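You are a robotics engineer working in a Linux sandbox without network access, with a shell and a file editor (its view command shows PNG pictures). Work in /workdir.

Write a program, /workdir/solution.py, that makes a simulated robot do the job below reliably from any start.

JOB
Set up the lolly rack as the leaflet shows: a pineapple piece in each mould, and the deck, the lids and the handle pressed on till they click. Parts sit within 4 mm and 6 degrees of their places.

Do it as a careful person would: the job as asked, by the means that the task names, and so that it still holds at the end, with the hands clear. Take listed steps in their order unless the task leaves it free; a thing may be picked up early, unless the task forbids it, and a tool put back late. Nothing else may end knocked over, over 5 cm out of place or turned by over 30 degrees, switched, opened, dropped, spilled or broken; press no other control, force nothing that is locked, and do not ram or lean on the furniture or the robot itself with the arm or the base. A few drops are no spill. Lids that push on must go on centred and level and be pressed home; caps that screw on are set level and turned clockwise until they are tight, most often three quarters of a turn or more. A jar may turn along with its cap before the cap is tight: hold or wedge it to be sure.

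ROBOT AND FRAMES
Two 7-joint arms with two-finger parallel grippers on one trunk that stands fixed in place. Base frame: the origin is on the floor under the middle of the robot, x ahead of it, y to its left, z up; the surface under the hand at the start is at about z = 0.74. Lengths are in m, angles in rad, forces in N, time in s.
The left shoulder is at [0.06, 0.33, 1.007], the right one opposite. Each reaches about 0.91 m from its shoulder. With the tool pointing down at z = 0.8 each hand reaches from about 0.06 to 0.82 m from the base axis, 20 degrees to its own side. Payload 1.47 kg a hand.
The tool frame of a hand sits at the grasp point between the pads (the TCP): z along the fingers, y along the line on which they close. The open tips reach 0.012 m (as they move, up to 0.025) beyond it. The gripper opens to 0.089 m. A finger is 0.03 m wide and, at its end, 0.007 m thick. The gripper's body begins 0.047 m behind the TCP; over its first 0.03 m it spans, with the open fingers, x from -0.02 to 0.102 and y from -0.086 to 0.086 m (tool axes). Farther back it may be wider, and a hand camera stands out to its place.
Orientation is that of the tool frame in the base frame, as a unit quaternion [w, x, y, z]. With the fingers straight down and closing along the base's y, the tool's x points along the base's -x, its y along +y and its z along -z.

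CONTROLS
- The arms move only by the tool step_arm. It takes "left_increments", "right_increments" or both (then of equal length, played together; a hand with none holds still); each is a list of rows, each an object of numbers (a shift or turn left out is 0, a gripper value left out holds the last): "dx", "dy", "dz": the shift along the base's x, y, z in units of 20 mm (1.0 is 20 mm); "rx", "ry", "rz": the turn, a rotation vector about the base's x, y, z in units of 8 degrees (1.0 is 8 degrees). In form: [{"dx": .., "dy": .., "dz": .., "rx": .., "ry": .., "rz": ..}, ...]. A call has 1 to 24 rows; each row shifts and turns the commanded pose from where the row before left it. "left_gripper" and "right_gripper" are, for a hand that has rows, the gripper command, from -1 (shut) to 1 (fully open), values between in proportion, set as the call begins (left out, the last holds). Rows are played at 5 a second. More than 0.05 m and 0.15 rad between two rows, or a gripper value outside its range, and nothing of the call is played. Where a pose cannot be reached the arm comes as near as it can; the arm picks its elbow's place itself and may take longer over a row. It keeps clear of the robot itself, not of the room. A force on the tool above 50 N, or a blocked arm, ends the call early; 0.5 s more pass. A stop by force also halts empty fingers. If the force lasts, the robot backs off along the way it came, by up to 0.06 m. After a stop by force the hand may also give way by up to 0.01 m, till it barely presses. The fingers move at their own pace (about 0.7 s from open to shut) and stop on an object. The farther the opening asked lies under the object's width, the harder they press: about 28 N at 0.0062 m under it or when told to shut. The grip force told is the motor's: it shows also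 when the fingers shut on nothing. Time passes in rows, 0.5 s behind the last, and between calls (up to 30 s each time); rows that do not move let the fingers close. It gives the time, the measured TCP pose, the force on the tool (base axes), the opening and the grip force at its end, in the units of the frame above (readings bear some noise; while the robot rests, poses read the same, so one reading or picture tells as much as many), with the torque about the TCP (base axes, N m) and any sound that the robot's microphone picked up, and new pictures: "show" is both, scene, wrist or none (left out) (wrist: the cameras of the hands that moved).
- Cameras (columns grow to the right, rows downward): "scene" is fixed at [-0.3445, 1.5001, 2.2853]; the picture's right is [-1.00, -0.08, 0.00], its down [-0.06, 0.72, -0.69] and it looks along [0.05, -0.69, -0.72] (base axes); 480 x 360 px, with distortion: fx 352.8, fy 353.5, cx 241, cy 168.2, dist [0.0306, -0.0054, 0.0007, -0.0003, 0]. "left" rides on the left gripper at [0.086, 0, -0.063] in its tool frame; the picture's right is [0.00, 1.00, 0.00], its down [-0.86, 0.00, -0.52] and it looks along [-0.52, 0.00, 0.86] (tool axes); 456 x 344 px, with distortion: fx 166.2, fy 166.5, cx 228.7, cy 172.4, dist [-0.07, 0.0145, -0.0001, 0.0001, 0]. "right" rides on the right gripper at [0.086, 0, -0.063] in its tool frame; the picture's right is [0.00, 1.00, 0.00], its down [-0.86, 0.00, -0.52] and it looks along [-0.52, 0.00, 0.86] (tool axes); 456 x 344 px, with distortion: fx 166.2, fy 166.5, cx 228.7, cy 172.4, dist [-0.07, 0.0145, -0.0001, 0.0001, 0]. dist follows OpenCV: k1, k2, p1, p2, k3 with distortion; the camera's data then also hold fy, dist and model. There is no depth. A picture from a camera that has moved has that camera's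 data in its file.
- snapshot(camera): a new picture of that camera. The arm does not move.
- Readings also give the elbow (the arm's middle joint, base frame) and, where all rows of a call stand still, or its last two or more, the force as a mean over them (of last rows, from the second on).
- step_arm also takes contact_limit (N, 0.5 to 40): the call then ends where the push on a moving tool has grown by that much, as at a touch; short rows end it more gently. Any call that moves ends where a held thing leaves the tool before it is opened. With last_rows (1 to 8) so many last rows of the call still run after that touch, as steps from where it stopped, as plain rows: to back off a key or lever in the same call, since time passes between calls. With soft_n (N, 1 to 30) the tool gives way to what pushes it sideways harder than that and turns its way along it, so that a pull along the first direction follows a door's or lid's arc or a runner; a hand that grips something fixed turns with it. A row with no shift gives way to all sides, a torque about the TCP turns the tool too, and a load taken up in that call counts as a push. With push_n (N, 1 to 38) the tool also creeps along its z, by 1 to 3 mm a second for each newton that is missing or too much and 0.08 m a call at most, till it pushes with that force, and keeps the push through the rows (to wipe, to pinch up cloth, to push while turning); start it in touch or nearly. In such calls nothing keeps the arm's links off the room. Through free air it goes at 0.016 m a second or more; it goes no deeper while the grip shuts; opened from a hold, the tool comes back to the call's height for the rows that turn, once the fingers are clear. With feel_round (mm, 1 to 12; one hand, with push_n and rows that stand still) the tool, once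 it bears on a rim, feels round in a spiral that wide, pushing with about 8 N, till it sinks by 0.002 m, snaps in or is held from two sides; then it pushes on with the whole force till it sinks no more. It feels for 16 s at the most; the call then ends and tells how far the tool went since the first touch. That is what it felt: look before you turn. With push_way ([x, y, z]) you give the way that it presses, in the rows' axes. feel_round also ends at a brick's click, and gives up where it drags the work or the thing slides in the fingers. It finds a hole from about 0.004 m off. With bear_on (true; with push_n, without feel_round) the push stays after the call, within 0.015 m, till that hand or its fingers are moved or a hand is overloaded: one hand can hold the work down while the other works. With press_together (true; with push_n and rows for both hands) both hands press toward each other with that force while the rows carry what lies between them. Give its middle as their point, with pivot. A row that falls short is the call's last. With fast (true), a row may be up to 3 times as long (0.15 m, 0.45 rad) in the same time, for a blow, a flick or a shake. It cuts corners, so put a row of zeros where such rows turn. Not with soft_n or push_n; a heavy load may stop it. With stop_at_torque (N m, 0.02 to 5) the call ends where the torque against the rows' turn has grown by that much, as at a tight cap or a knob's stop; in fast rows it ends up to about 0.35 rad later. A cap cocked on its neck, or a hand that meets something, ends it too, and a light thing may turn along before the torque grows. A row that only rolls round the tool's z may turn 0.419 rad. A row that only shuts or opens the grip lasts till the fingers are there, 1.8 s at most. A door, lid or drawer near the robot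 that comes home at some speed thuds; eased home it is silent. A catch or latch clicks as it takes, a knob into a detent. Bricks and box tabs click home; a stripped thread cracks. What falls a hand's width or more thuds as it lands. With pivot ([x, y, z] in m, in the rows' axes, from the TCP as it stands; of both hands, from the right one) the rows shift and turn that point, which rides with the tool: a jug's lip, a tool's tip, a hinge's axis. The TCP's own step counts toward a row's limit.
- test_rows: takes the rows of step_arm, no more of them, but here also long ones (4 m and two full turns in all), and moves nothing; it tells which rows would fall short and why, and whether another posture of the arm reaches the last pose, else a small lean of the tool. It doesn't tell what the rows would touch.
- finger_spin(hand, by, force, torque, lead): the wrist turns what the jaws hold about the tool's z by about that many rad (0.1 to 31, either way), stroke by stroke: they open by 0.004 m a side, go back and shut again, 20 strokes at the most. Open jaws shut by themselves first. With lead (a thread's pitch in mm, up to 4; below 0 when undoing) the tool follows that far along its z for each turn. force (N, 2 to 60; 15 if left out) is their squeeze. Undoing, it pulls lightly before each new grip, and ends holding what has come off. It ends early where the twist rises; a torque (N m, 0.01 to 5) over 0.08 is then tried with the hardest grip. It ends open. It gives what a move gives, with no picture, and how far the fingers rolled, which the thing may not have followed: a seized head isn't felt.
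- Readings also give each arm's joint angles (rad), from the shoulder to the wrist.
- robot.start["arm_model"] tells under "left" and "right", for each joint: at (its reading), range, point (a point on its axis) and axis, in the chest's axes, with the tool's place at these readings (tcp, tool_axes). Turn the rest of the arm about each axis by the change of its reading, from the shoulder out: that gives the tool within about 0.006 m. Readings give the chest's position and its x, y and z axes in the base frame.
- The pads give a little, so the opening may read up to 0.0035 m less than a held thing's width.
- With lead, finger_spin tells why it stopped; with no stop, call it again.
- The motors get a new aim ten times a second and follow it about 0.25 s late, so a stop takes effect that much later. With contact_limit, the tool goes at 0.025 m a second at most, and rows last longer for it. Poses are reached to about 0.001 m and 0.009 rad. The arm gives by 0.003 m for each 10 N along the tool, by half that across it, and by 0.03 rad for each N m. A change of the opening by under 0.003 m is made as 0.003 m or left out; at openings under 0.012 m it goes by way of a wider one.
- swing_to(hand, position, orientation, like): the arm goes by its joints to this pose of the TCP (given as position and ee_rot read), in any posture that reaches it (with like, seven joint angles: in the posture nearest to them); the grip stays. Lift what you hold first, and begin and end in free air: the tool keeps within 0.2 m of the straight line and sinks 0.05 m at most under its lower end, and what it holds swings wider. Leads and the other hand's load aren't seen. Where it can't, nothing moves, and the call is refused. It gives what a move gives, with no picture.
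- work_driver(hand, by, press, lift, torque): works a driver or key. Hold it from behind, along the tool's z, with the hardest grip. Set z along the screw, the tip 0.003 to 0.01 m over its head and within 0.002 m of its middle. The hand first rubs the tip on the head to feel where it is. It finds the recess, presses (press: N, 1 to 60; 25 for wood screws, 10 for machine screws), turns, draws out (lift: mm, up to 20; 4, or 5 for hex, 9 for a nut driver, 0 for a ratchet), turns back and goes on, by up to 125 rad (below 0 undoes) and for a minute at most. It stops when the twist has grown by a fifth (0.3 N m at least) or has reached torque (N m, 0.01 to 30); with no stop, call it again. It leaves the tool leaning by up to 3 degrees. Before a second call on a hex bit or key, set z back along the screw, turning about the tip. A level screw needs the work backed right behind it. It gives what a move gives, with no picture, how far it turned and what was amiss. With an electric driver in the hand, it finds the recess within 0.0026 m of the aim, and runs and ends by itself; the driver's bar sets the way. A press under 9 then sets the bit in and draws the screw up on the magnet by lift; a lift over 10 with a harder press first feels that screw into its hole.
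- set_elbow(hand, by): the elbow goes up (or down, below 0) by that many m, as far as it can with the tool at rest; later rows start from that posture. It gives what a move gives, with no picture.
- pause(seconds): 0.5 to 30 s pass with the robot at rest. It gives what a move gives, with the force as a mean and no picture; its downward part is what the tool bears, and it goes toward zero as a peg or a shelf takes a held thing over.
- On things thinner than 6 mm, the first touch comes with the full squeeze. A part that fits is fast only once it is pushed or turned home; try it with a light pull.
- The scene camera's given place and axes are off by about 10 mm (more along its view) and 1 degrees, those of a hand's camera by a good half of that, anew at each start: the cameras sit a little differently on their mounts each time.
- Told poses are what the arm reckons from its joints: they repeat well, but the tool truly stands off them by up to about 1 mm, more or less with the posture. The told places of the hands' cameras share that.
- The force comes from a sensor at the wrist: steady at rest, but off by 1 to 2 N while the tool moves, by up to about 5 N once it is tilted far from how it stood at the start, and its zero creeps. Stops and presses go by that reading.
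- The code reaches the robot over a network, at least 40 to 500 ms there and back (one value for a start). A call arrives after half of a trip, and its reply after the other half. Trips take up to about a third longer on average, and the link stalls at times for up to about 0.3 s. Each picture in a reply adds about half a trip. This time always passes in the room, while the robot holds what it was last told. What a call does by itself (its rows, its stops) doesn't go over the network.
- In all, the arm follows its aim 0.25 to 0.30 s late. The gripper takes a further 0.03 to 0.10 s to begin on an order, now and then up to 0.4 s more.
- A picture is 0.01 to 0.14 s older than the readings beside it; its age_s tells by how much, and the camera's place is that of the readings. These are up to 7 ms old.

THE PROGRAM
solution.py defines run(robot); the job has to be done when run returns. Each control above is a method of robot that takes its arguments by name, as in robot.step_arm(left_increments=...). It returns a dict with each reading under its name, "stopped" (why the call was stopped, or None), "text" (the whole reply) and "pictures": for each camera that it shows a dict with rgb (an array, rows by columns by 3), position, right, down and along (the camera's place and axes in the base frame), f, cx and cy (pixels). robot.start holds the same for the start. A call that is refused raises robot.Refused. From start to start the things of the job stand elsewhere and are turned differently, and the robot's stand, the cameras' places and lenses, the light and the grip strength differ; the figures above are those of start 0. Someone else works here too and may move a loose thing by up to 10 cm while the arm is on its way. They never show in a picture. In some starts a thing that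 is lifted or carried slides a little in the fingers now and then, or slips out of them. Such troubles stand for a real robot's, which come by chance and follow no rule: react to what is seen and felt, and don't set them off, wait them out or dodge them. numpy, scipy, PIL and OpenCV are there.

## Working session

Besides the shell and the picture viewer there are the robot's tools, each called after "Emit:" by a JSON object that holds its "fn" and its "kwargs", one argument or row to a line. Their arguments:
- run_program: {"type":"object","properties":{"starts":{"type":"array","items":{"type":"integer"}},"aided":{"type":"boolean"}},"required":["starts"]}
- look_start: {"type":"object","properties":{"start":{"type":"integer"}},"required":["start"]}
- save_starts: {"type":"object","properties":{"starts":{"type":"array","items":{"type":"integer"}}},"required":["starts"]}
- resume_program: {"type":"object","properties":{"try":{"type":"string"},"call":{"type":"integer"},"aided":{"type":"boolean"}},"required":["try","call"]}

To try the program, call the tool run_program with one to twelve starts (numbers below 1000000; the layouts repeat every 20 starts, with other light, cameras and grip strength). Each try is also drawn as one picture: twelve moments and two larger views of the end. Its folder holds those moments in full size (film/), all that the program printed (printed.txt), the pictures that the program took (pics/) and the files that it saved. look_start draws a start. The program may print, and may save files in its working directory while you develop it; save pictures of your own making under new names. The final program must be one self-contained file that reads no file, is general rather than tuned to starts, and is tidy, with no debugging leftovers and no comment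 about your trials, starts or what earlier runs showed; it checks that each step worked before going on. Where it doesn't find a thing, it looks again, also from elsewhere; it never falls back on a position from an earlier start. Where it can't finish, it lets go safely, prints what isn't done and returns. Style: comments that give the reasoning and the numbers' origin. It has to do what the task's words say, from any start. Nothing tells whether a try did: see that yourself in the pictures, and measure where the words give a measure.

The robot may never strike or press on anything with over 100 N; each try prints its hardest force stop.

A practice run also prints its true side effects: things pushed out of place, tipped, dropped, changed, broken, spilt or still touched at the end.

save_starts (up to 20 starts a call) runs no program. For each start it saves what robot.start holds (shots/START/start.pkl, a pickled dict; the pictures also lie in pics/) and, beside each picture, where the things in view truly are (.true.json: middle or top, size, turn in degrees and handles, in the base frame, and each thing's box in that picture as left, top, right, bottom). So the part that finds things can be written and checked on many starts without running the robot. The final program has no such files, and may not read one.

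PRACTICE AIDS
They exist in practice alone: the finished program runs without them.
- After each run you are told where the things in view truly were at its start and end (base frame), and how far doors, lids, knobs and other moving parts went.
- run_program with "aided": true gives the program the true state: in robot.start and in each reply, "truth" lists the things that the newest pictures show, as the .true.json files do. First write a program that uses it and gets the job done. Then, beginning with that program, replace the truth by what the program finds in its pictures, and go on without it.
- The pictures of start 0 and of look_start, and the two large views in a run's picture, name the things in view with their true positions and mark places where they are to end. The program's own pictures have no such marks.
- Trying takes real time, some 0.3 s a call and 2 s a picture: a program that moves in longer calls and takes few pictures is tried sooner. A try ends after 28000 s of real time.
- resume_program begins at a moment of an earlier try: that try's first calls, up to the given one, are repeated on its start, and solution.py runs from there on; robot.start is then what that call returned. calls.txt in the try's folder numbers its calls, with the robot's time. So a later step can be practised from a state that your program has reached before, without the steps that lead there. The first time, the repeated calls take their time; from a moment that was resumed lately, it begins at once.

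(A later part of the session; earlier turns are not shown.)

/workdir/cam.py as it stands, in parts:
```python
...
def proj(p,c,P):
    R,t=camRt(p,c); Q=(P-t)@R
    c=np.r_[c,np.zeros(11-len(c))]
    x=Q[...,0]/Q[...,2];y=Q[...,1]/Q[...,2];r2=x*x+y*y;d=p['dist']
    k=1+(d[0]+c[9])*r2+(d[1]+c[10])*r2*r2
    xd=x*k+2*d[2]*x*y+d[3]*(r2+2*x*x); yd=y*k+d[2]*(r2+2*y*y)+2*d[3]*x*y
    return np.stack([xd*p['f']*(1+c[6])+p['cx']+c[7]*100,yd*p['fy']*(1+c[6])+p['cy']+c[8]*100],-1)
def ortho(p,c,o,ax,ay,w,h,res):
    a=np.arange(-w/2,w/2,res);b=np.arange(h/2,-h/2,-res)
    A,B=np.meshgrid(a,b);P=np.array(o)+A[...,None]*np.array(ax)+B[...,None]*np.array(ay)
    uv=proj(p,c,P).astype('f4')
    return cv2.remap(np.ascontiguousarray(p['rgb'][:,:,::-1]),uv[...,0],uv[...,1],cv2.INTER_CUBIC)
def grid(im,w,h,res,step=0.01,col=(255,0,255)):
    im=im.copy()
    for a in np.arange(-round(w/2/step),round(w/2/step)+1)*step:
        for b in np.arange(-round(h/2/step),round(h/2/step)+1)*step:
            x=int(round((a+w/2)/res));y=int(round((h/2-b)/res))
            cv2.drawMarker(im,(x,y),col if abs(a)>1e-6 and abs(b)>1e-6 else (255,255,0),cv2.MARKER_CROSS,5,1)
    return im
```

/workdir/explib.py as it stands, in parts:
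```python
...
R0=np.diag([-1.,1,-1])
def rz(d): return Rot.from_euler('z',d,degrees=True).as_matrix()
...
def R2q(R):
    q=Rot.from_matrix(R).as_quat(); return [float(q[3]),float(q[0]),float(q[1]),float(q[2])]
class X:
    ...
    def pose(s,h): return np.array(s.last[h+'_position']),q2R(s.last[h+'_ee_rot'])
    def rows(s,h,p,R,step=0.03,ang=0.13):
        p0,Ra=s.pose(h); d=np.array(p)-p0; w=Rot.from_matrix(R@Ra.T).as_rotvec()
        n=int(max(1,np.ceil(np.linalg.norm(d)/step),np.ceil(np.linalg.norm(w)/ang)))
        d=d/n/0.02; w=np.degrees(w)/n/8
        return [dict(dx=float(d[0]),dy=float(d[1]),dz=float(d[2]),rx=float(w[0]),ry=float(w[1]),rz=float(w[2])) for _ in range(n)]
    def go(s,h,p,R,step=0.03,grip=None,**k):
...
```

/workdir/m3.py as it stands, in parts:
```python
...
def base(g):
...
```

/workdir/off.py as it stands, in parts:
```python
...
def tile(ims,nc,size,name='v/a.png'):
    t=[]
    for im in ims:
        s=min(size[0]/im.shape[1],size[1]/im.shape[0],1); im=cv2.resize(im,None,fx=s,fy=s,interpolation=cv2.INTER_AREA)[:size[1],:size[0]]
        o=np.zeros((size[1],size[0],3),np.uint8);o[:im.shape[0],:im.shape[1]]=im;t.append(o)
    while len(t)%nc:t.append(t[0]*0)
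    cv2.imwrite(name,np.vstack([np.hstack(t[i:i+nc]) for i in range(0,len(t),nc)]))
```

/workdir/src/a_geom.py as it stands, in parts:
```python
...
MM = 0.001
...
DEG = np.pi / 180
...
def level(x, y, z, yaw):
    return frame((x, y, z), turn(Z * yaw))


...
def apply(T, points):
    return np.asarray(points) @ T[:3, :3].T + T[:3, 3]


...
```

View /workdir/v/a.png

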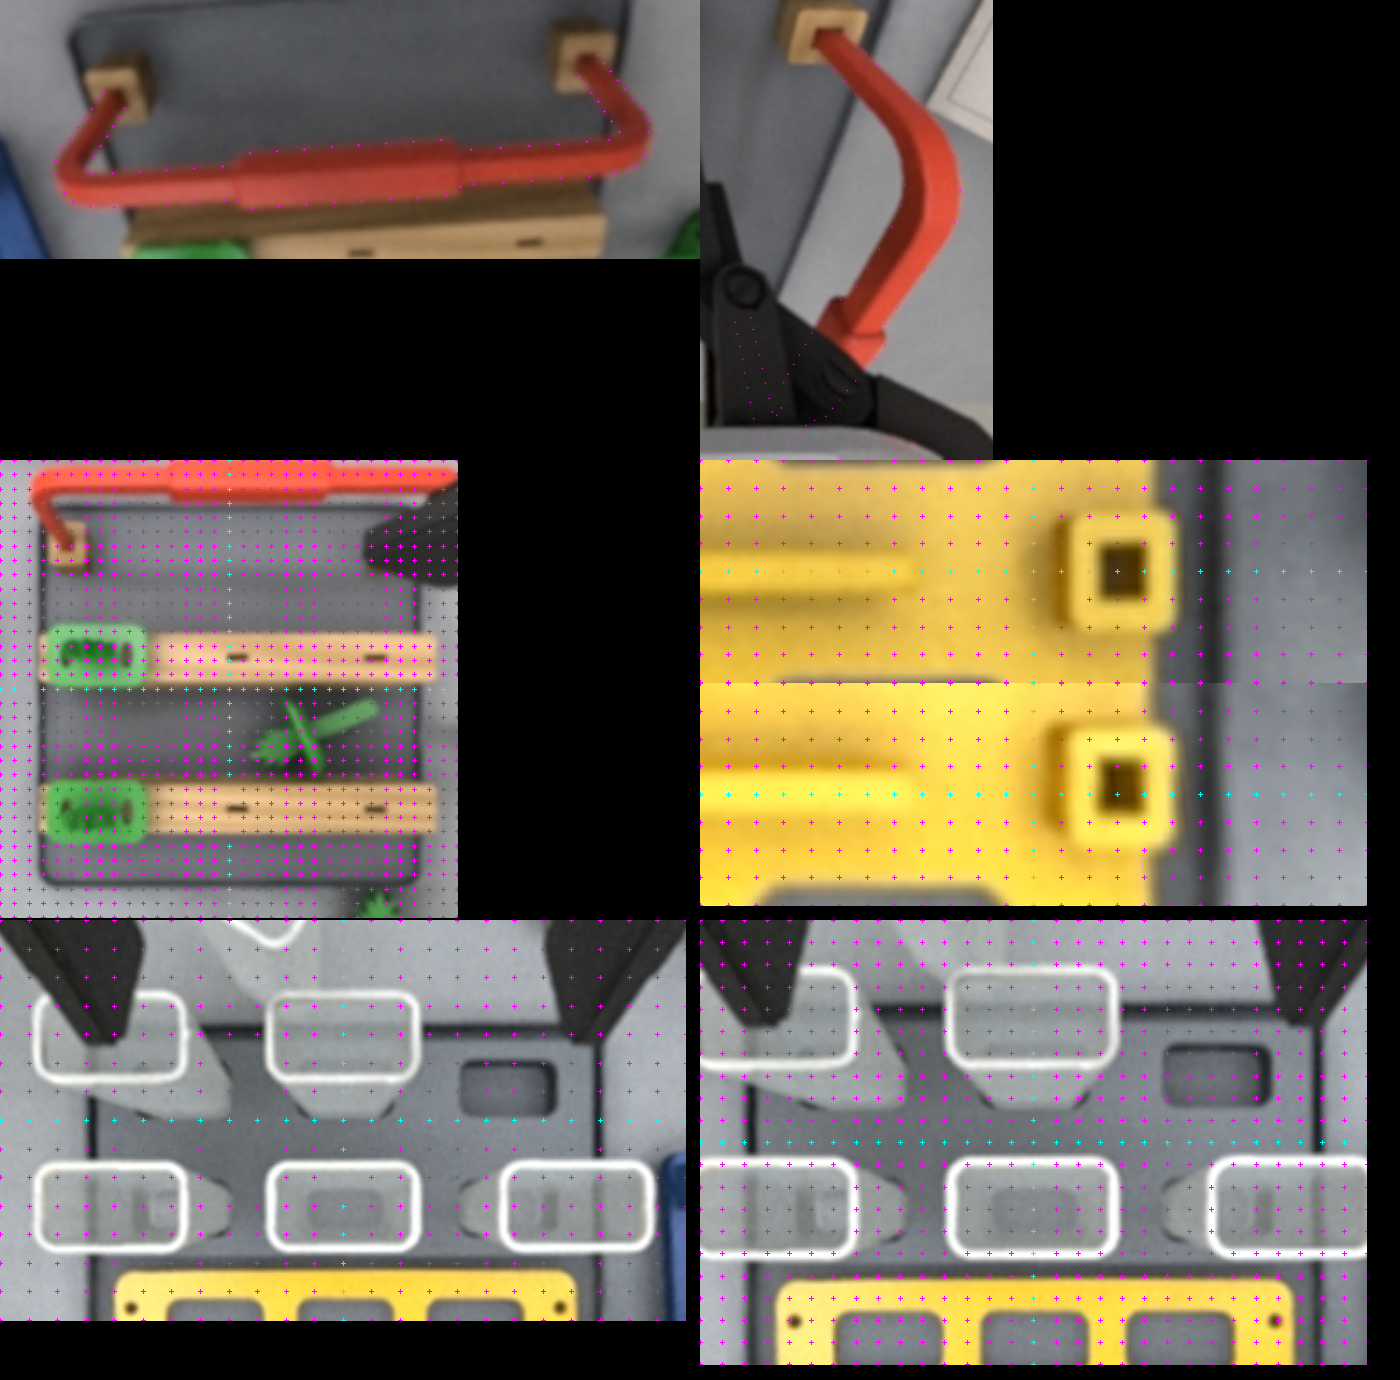

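```bash
cd /workdir
cat > e4.py <<'E'
def run(robot):
    x=X(robot)
    def pr(t):
        p,R=x.pose('left'); print(t,np.round((p-P)*1000,1),np.round(np.degrees(Rot.from_matrix(R@RR.T).as_rotvec()),2),x.last['clock'],x.last['left_force'])
    for P,RR in [(np.array([0.5,0.3,0.95]),rz(90)@R0),(np.array([0.65,0.1,0.93]),rz(80)@R0)]:
        x.go('left',P,RR);pr('go')
        for k in range(2): x.last=robot.step_arm(left_increments=[{}]);pr('zero')
        x.last=robot.pause(seconds=1);pr('pause')
        for k in range(3): x.go('left',P,RR);pr('again')
        for k in range(3): x.last=robot.step_arm(left_increments=[{'dx':0.025},{},{}]);pr('+.5')
        for k in range(2): x.last=robot.step_arm(left_increments=[{'rz':0.025},{},{}]);pr('+.2deg')
    P=np.array([0.45,0.3,1.0]);RR=rz(200)@R0
    x.last=robot.swing_to(hand='left',position=list(map(float,P)),orientation=R2q(RR));pr('swing');print(x.last['left_joint angles'])
    P=np.array([0.45,0.35,1.0]);x.last=robot.step_arm(left_increments=x.rows('left',P,RR)+[{},{},{}]);pr('settle rows')
    x.last=robot.step_arm(left_increments=[{}]);pr('zero')
    print(robot.test_rows(left_increments=[dict(dx=1.)]))
E
cat explib.py e4.py > solution.py
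cat > m7.py <<'E'
from off import *
np.set_printoptions(precision=1,suppress=True,linewidth=160)
cal=pickle.load(open('cal004.pkl','rb'))
for st,TD in [(0,level(.4789,.5114,.744,-89.9*DEG)),(8,level(.435,.4429,.744,-90*DEG))]:
  D=pickle.load(open(f'runs/004_start{st}/shots.pkl','rb'))[:10];c=cal[st]
  for P0 in ([108,0,20],[-108,0,20],[112,46,5],[-112,-46,5]):
    obs=[]
    for p in D:
        uv=proj(p,c,apply(TD,np.array(P0)*MM));u,v=np.round(uv).astype(int)
        if not(8<u<447 and 8<v<335):continue
        g=p['rgb'][v-6:v+7,u-6:u+7,0].astype(float)
        if np.median(g)<150: continue
        g=cv2.resize(g,None,fx=4,fy=4,interpolation=cv2.INTER_CUBIC);w=np.maximum((g[12:-12,12:-12].min()+np.percentile(g,80))/2-g,0)
        n,lab=cv2.connectedComponents((w>0).astype('u1'));k=np.unravel_index(np.argmax(w[12:-12,12:-12]),(28,28));w*=lab==lab[k[0]+12,k[1]+12];w=(w>0)*1.
        yy,xx=np.mgrid[:52,:52];obs.append((p,np.array([u-6+((xx*w).sum()/w.sum()+.5)/4-.5,v-6+((yy*w).sum()/w.sum()+.5)/4-.5])))
    s=least_squares(lambda P:np.concatenate([proj(p,c,apply(TD,P*MM))-uv for p,uv in obs]),np.array(P0,float),loss='cauchy',f_scale=.4);print(st,s.x,len(obs),np.median(abs(s.fun)).round(2))
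B=pickle.load(open('runs/003_start0/shots.pkl','rb'));A=pickle.load(open('runs/005_start0/shots.pkl','rb'));c=cal[0]
def px(i,x,y): return np.array([455.5-(x-(i%2)*912)/2,343.5-(y-(i//2)*688)/2])
for nm,ob in dict(BL=[(0,264,471),(1,1005,522),(2,309,1225)],BR=[(0,642,464),(1,1541,522),(2,836,1204)]).items():
    s=least_squares(lambda P:np.concatenate([proj(B[i],c,P)-px(i,x,y) for i,x,y in ob]),np.array([.75,.2,.74]));print(nm,s.x*1000,s.fun)
s=least_squares(lambda P:np.concatenate([proj(B[i],c,P)-px(i,x,y) for i,x,y in [(0,452,200),(1,1213,107),(2,455,800)]]),np.array([.85,.2,.9]));print('mid top line',s.x*1000,s.fun)
s=least_squares(lambda P:np.concatenate([proj(B[i],c,P)-px(i,x,y) for i,x,y in [(0,454,355),(1,1245,356),(2,453,1050)]]),np.array([.85,.2,.9]));print('mid mid',s.x*1000,s.fun)
E
python3 m7.py
```

```text
0 [108.9  -0.   15.3] 9 0.05
0 [-109.2    0.1   14.8] 10 0.05
0 [112.   45.9   3.4] 10 0.07
0 [-112.1  -45.9    3.2] 10 0.07
8 [109.2  -0.2  15.5] 9 0.06
8 [-108.9    0.    16.1] 9 0.07
8 [112.   45.8   4. ] 10 0.08
8 [-112.   -46.     4.2] 10 0.08
BL [719.4 403.4 744.2] [ 0.1  0.4 -0.1  0.1  0.  -0.4]
BR [727.9 -15.8 744.9] [-0.1  0.5  0.  -0.2  0.1 -0.1]
mid top line [1031.1  262.6  923.4] [ 26.3  19.2  -4.   -9.1 -17.2  -7.2]
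mid mid [956.1 268.4 647.1] [21.7  4.7 -8.4 -2.8 -9.6 -1.3]
```

Emit:
{"fn": "run_program", "kwargs": {
  "starts": [0]
}}

```text
start 0: the program ran to its end; ended at 40 s after 28 calls; force stops 0; side effects: none; picture: runs/006_start0/film.png
truly, at the start (base frame, m): lolly rack base middle [0.547, 0.223, 0.772], turned -88.0 degrees; tall lolly mould middle [0.637, 0.594, 0.786], turned -90.0 degrees; pineapple piece middle [0.367, 0.257, 0.752], turned -89.0 degrees; tall lolly mould middle [0.637, 0.512, 0.786], turned -90.0 degrees; pineapple piece middle [0.367, 0.195, 0.752], turned 97.0 degrees; tall lolly mould middle [0.696, 0.548, 0.782], turned 56.0 degrees; pineapple piece middle [0.368, 0.14, 0.752], turned -98.0 degrees; tall lolly mould middle [0.577, 0.594, 0.786], turned -90.0 degrees; pineapple piece middle [0.409, 0.259, 0.752], turned 98.0 degrees; tall lolly mould middle [0.577, 0.512, 0.786], turned -90.0 degrees; pineapple piece middle [0.409, 0.195, 0.752], turned -91.0 degrees; tall lolly mould middle [0.577, 0.43, 0.786], turned -90.0 degrees; pineapple piece middle [0.41, 0.139, 0.752], turned 86.0 degrees; rack deck middle [0.479, 0.512, 0.754], turned -90.0 degrees; stick lid middle [0.57, -0.007, 0.792], turned -85.0 degrees; stick lid middle [0.537, -0.146, 0.763], turned -152.0 degrees
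truly, at the end (base frame, m): lolly rack base middle [0.547, 0.223, 0.772], turned -88.0 degrees; tall lolly mould middle [0.637, 0.594, 0.786], turned -90.0 degrees; pineapple piece middle [0.367, 0.257, 0.752], turned -89.0 degrees; tall lolly mould middle [0.637, 0.512, 0.786], turned -90.0 degrees; pineapple piece middle [0.367, 0.195, 0.752], turned 97.0 degrees; tall lolly mould middle [0.696, 0.548, 0.782], turned 56.0 degrees; pineapple piece middle [0.368, 0.14, 0.752], turned -98.0 degrees; tall lolly mould middle [0.577, 0.594, 0.786], turned -90.0 degrees; pineapple piece middle [0.409, 0.259, 0.752], turned 98.0 degrees; tall lolly mould middle [0.577, 0.512, 0.786], turned -90.0 degrees; pineapple piece middle [0.409, 0.195, 0.752], turned -91.0 degrees; tall lolly mould middle [0.577, 0.43, 0.786], turned -90.0 degrees; pineapple piece middle [0.41, 0.139, 0.752], turned 86.0 degrees; rack deck middle [0.479, 0.512, 0.754], turned -90.0 degrees; stick lid middle [0.57, -0.007, 0.792], turned -85.0 degrees; stick lid middle [0.537, -0.146, 0.763], turned -152.0 degrees
go [0.8 0.2 0.5] [ 0.08 -0.08  0.16] 3.3 [-0.1, 0.0, -0.1]
zero [ 0.6 -0.1  0.4] [ 0.08 -0.08  0.  ] 4.3 [-0.2, -0.1, -0.3]
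zero [ 0.7 -0.1  0.4] [ 0.08 -0.08  0.  ] 5.4 [-0.1, -0.1, -0.2]
pause [ 0.7 -0.1  0.4] [ 0.08 -0.08  0.  ] 7.1 [-0.1, 0.0, -0.2]
again [-0.6 -0.3  0.7] [ 0.08 -0.24  0.  ] 8.2 [-0.2, -0.1, -0.2]
again [ 0.  -0.1 -0.6] [0.08 0.41 0.  ] 9.2 [0.2, -0.2, 0.1]
again [0.3 0.2 0.5] [-0.41 -0.24  0.  ] 10.2 [0.1, 0.0, -0.2]
+.5 [0.2 0.2 0.3] [-0.32 -0.16  0.  ] 11.6 [0.0, -0.2, -0.3]
+.5 [1.2 0.2 0.2] [-0.32 -0.16  0.  ] 13.0 [0.0, 0.1, -0.3]
+.5 [1.2 0.2 0.2] [-0.32 -0.16  0.  ] 14.5 [0.0, 0.0, -0.2]
+.2deg [1.2 0.2 0.2] [-0.32 -0.16  0.  ] 15.9 [0.1, 0.0, -0.1]
+.2deg [1.2 0.2 0.2] [-0.32 -0.16  0.  ] 17.4 [0.0, -0.1, -0.1]
go [ 0.4  1.1 -0.2] [0.42 0.21 0.59] 20.0 [-0.5, -0.1, 0.1]
zero [-0.1  0.6  0.1] [0.34 0.13 0.51] 21.0 [-0.5, -0.2, 0.0]
zero [-0.1  0.6  0.1] [0.34 0.13 0.51] 22.0 [-0.3, -0.2, 0.0]
pause [-0.1  0.6  0.1] [0.34 0.13 0.51] 23.8 [-0.4, 0.0, -0.1]
again [ 0.  -0.3  0. ] [-0.15  0.18  0.02] 24.8 [-0.3, -0.2, -0.2]
again [-0.2 -0.2  0.1] [-0.12 -0.4   0.02] 25.8 [-0.4, -0.5, -0.3]
again [0.9 0.6 0. ] [-0.15  0.18  0.02] 26.8 [-0.3, 0.0, -0.1]
+.5 [0.8 0.6 0. ] [-0.15  0.18  0.02] 28.3 [-0.4, -0.2, -0.1]
+.5 [ 1.7  0.4 -0.1] [-0.15  0.18  0.02] 29.7 [-0.4, -0.2, -0.2]
+.5 [ 1.7  0.4 -0.1] [-0.15  0.18  0.02] 31.1 [-0.4, -0.1, -0.1]
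+.2deg [ 1.7  0.4 -0.1] [-0.15  0.18  0.02] 32.5 [-0.4, -0.1, -0.2]
+.2deg [ 1.7  0.4 -0.1] [-0.15  0.18  0.02] 34.0 [-0.3, -0.1, 0.0]
swing [-0.3  0.6 -0.4] [-0.11 -0.02 -0.08] 36.9 [-0.3, -0.4, -0.1]
[-0.798, -0.41, 0.759, 2.231, 0.297, 1.229, 0.166]
settle rows [ 0.  -0.8  0.2] [ 0.25 -0.07  0.15] 38.7 [-0.5, -0.2, -0.1]
zero [ 0.1 -0.8  0.2] [ 0.25 -0.07  0.15] 39.8 [-0.3, -0.1, -0.2]
{'stopped': None, 'text': 'every row is in reach', 'every row is in reach': '', 'pictures': {}}
```

```bash
cd /workdir; cat runs/006_start0/printed.txt | cut -c1-200
```

```text
go [0.8 0.2 0.5] [ 0.08 -0.08  0.16] 3.3 [-0.1, 0.0, -0.1]
zero [ 0.6 -0.1  0.4] [ 0.08 -0.08  0.  ] 4.3 [-0.2, -0.1, -0.3]
zero [ 0.7 -0.1  0.4] [ 0.08 -0.08  0.  ] 5.4 [-0.1, -0.1, -0.2]
pause [ 0.7 -0.1  0.4] [ 0.08 -0.08  0.  ] 7.1 [-0.1, 0.0, -0.2]
again [-0.6 -0.3  0.7] [ 0.08 -0.24  0.  ] 8.2 [-0.2, -0.1, -0.2]
again [ 0.  -0.1 -0.6] [0.08 0.41 0.  ] 9.2 [0.2, -0.2, 0.1]
again [0.3 0.2 0.5] [-0.41 -0.24  0.  ] 10.2 [0.1, 0.0, -0.2]
+.5 [0.2 0.2 0.3] [-0.32 -0.16  0.  ] 11.6 [0.0, -0.2, -0.3]
+.5 [1.2 0.2 0.2] [-0.32 -0.16  0.  ] 13.0 [0.0, 0.1, -0.3]
+.5 [1.2 0.2 0.2] [-0.32 -0.16  0.  ] 14.5 [0.0, 0.0, -0.2]
+.2deg [1.2 0.2 0.2] [-0.32 -0.16  0.  ] 15.9 [0.1, 0.0, -0.1]
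+.2deg [1.2 0.2 0.2] [-0.32 -0.16  0.  ] 17.4 [0.0, -0.1, -0.1]
go [ 0.4  1.1 -0.2] [0.42 0.21 0.59] 20.0 [-0.5, -0.1, 0.1]
zero [-0.1  0.6  0.1] [0.34 0.13 0.51] 21.0 [-0.5, -0.2, 0.0]
zero [-0.1  0.6  0.1] [0.34 0.13 0.51] 22.0 [-0.3, -0.2, 0.0]
pause [-0.1  0.6  0.1] [0.34 0.13 0.51] 23.8 [-0.4, 0.0, -0.1]
again [ 0.  -0.3  0. ] [-0.15  0.18  0.02] 24.8 [-0.3, -0.2, -0.2]
again [-0.2 -0.2  0.1] [-0.12 -0.4   0.02] 25.8 [-0.4, -0.5, -0.3]
again [0.9 0.6 0. ] [-0.15  0.18  0.02] 26.8 [-0.3, 0.0, -0.1]
+.5 [0.8 0.6 0. ] [-0.15  0.18  0.02] 28.3 [-0.4, -0.2, -0.1]
+.5 [ 1.7  0.4 -0.1] [-0.15  0.18  0.02] 29.7 [-0.4, -0.2, -0.2]
+.5 [ 1.7  0.4 -0.1] [-0.15  0.18  0.02] 31.1 [-0.4, -0.1, -0.1]
+.2deg [ 1.7  0.4 -0.1] [-0.15  0.18  0.02] 32.5 [-0.4, -0.1, -0.2]
+.2deg [ 1.7  0.4 -0.1] [-0.15  0.18  0.02] 34.0 [-0.3, -0.1, 0.0]
swing [-0.3  0.6 -0.4] [-0.11 -0.02 -0.08] 36.9 [-0.3, -0.4, -0.1]
[-0.798, -0.41, 0.759, 2.231, 0.297, 1.229, 0.166]
settle rows [ 0.  -0.8  0.2] [ 0.25 -0.07  0.15] 38.7 [-0.5, -0.2, -0.1]
zero [ 0.1 -0.8  0.2] [ 0.25 -0.07  0.15] 39.8 [-0.3, -0.1, -0.2]
{'stopped': None, 'text': 'every row is in reach', 'every row is in reach': '', 'pictures': {}}
```

```bash
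cd /workdir
cat > m8.py <<'E'
from off import *
np.set_printoptions(precision=2,suppress=True,linewidth=160)
cal=pickle.load(open('cal004.pkl','rb'));c=cal[0]
B=pickle.load(open('runs/003_start0/shots.pkl','rb'));A=pickle.load(open('runs/005_start0/shots.pkl','rb'))
def px(i,x,y): return np.array([455.5-(x-(i%2)*912)/2,343.5-(y-(i//2)*688)/2])
T=level(.72365,.1938,.7445,np.arctan2(-419.2,8.5))
f=lambda x:np.concatenate([proj(B[0],c,apply(T,[s*.21,x[0]*np.sin(x[1]),x[0]*np.cos(x[1])]))-px(0,*uv) for s,uv in[(-1,(168,158)),(1,(730,157))]])
s=least_squares(f,[.297,.5]);print(s.x[0],s.x[1]/DEG,s.fun)
h,a=s.x;up=T[:3,:3]@[0,np.sin(a),np.cos(a)]
ims=[grid(ortho(p,c,T[:3,3]+up*.15,T[:3,0],up,.46,.34,.00066),.46,.34,.00066,.02) for p in(B[0],B[2])]
ims+=[cv2.resize(A[11]['rgb'][:200,200:,::-1],None,fx=2.5,fy=2.5),cv2.resize(cv2.imread('shots/5/pics/000_scene.png')[100:260,0:180],None,fx=3.2,fy=3.2,interpolation=cv2.INTER_CUBIC)]
tile(ims,2,(700,515))
E
python3 m8.py
```

```text
0.30175820153299804 29.92625413331793 [-0.57  0.54 -0.57 -0.55]
```

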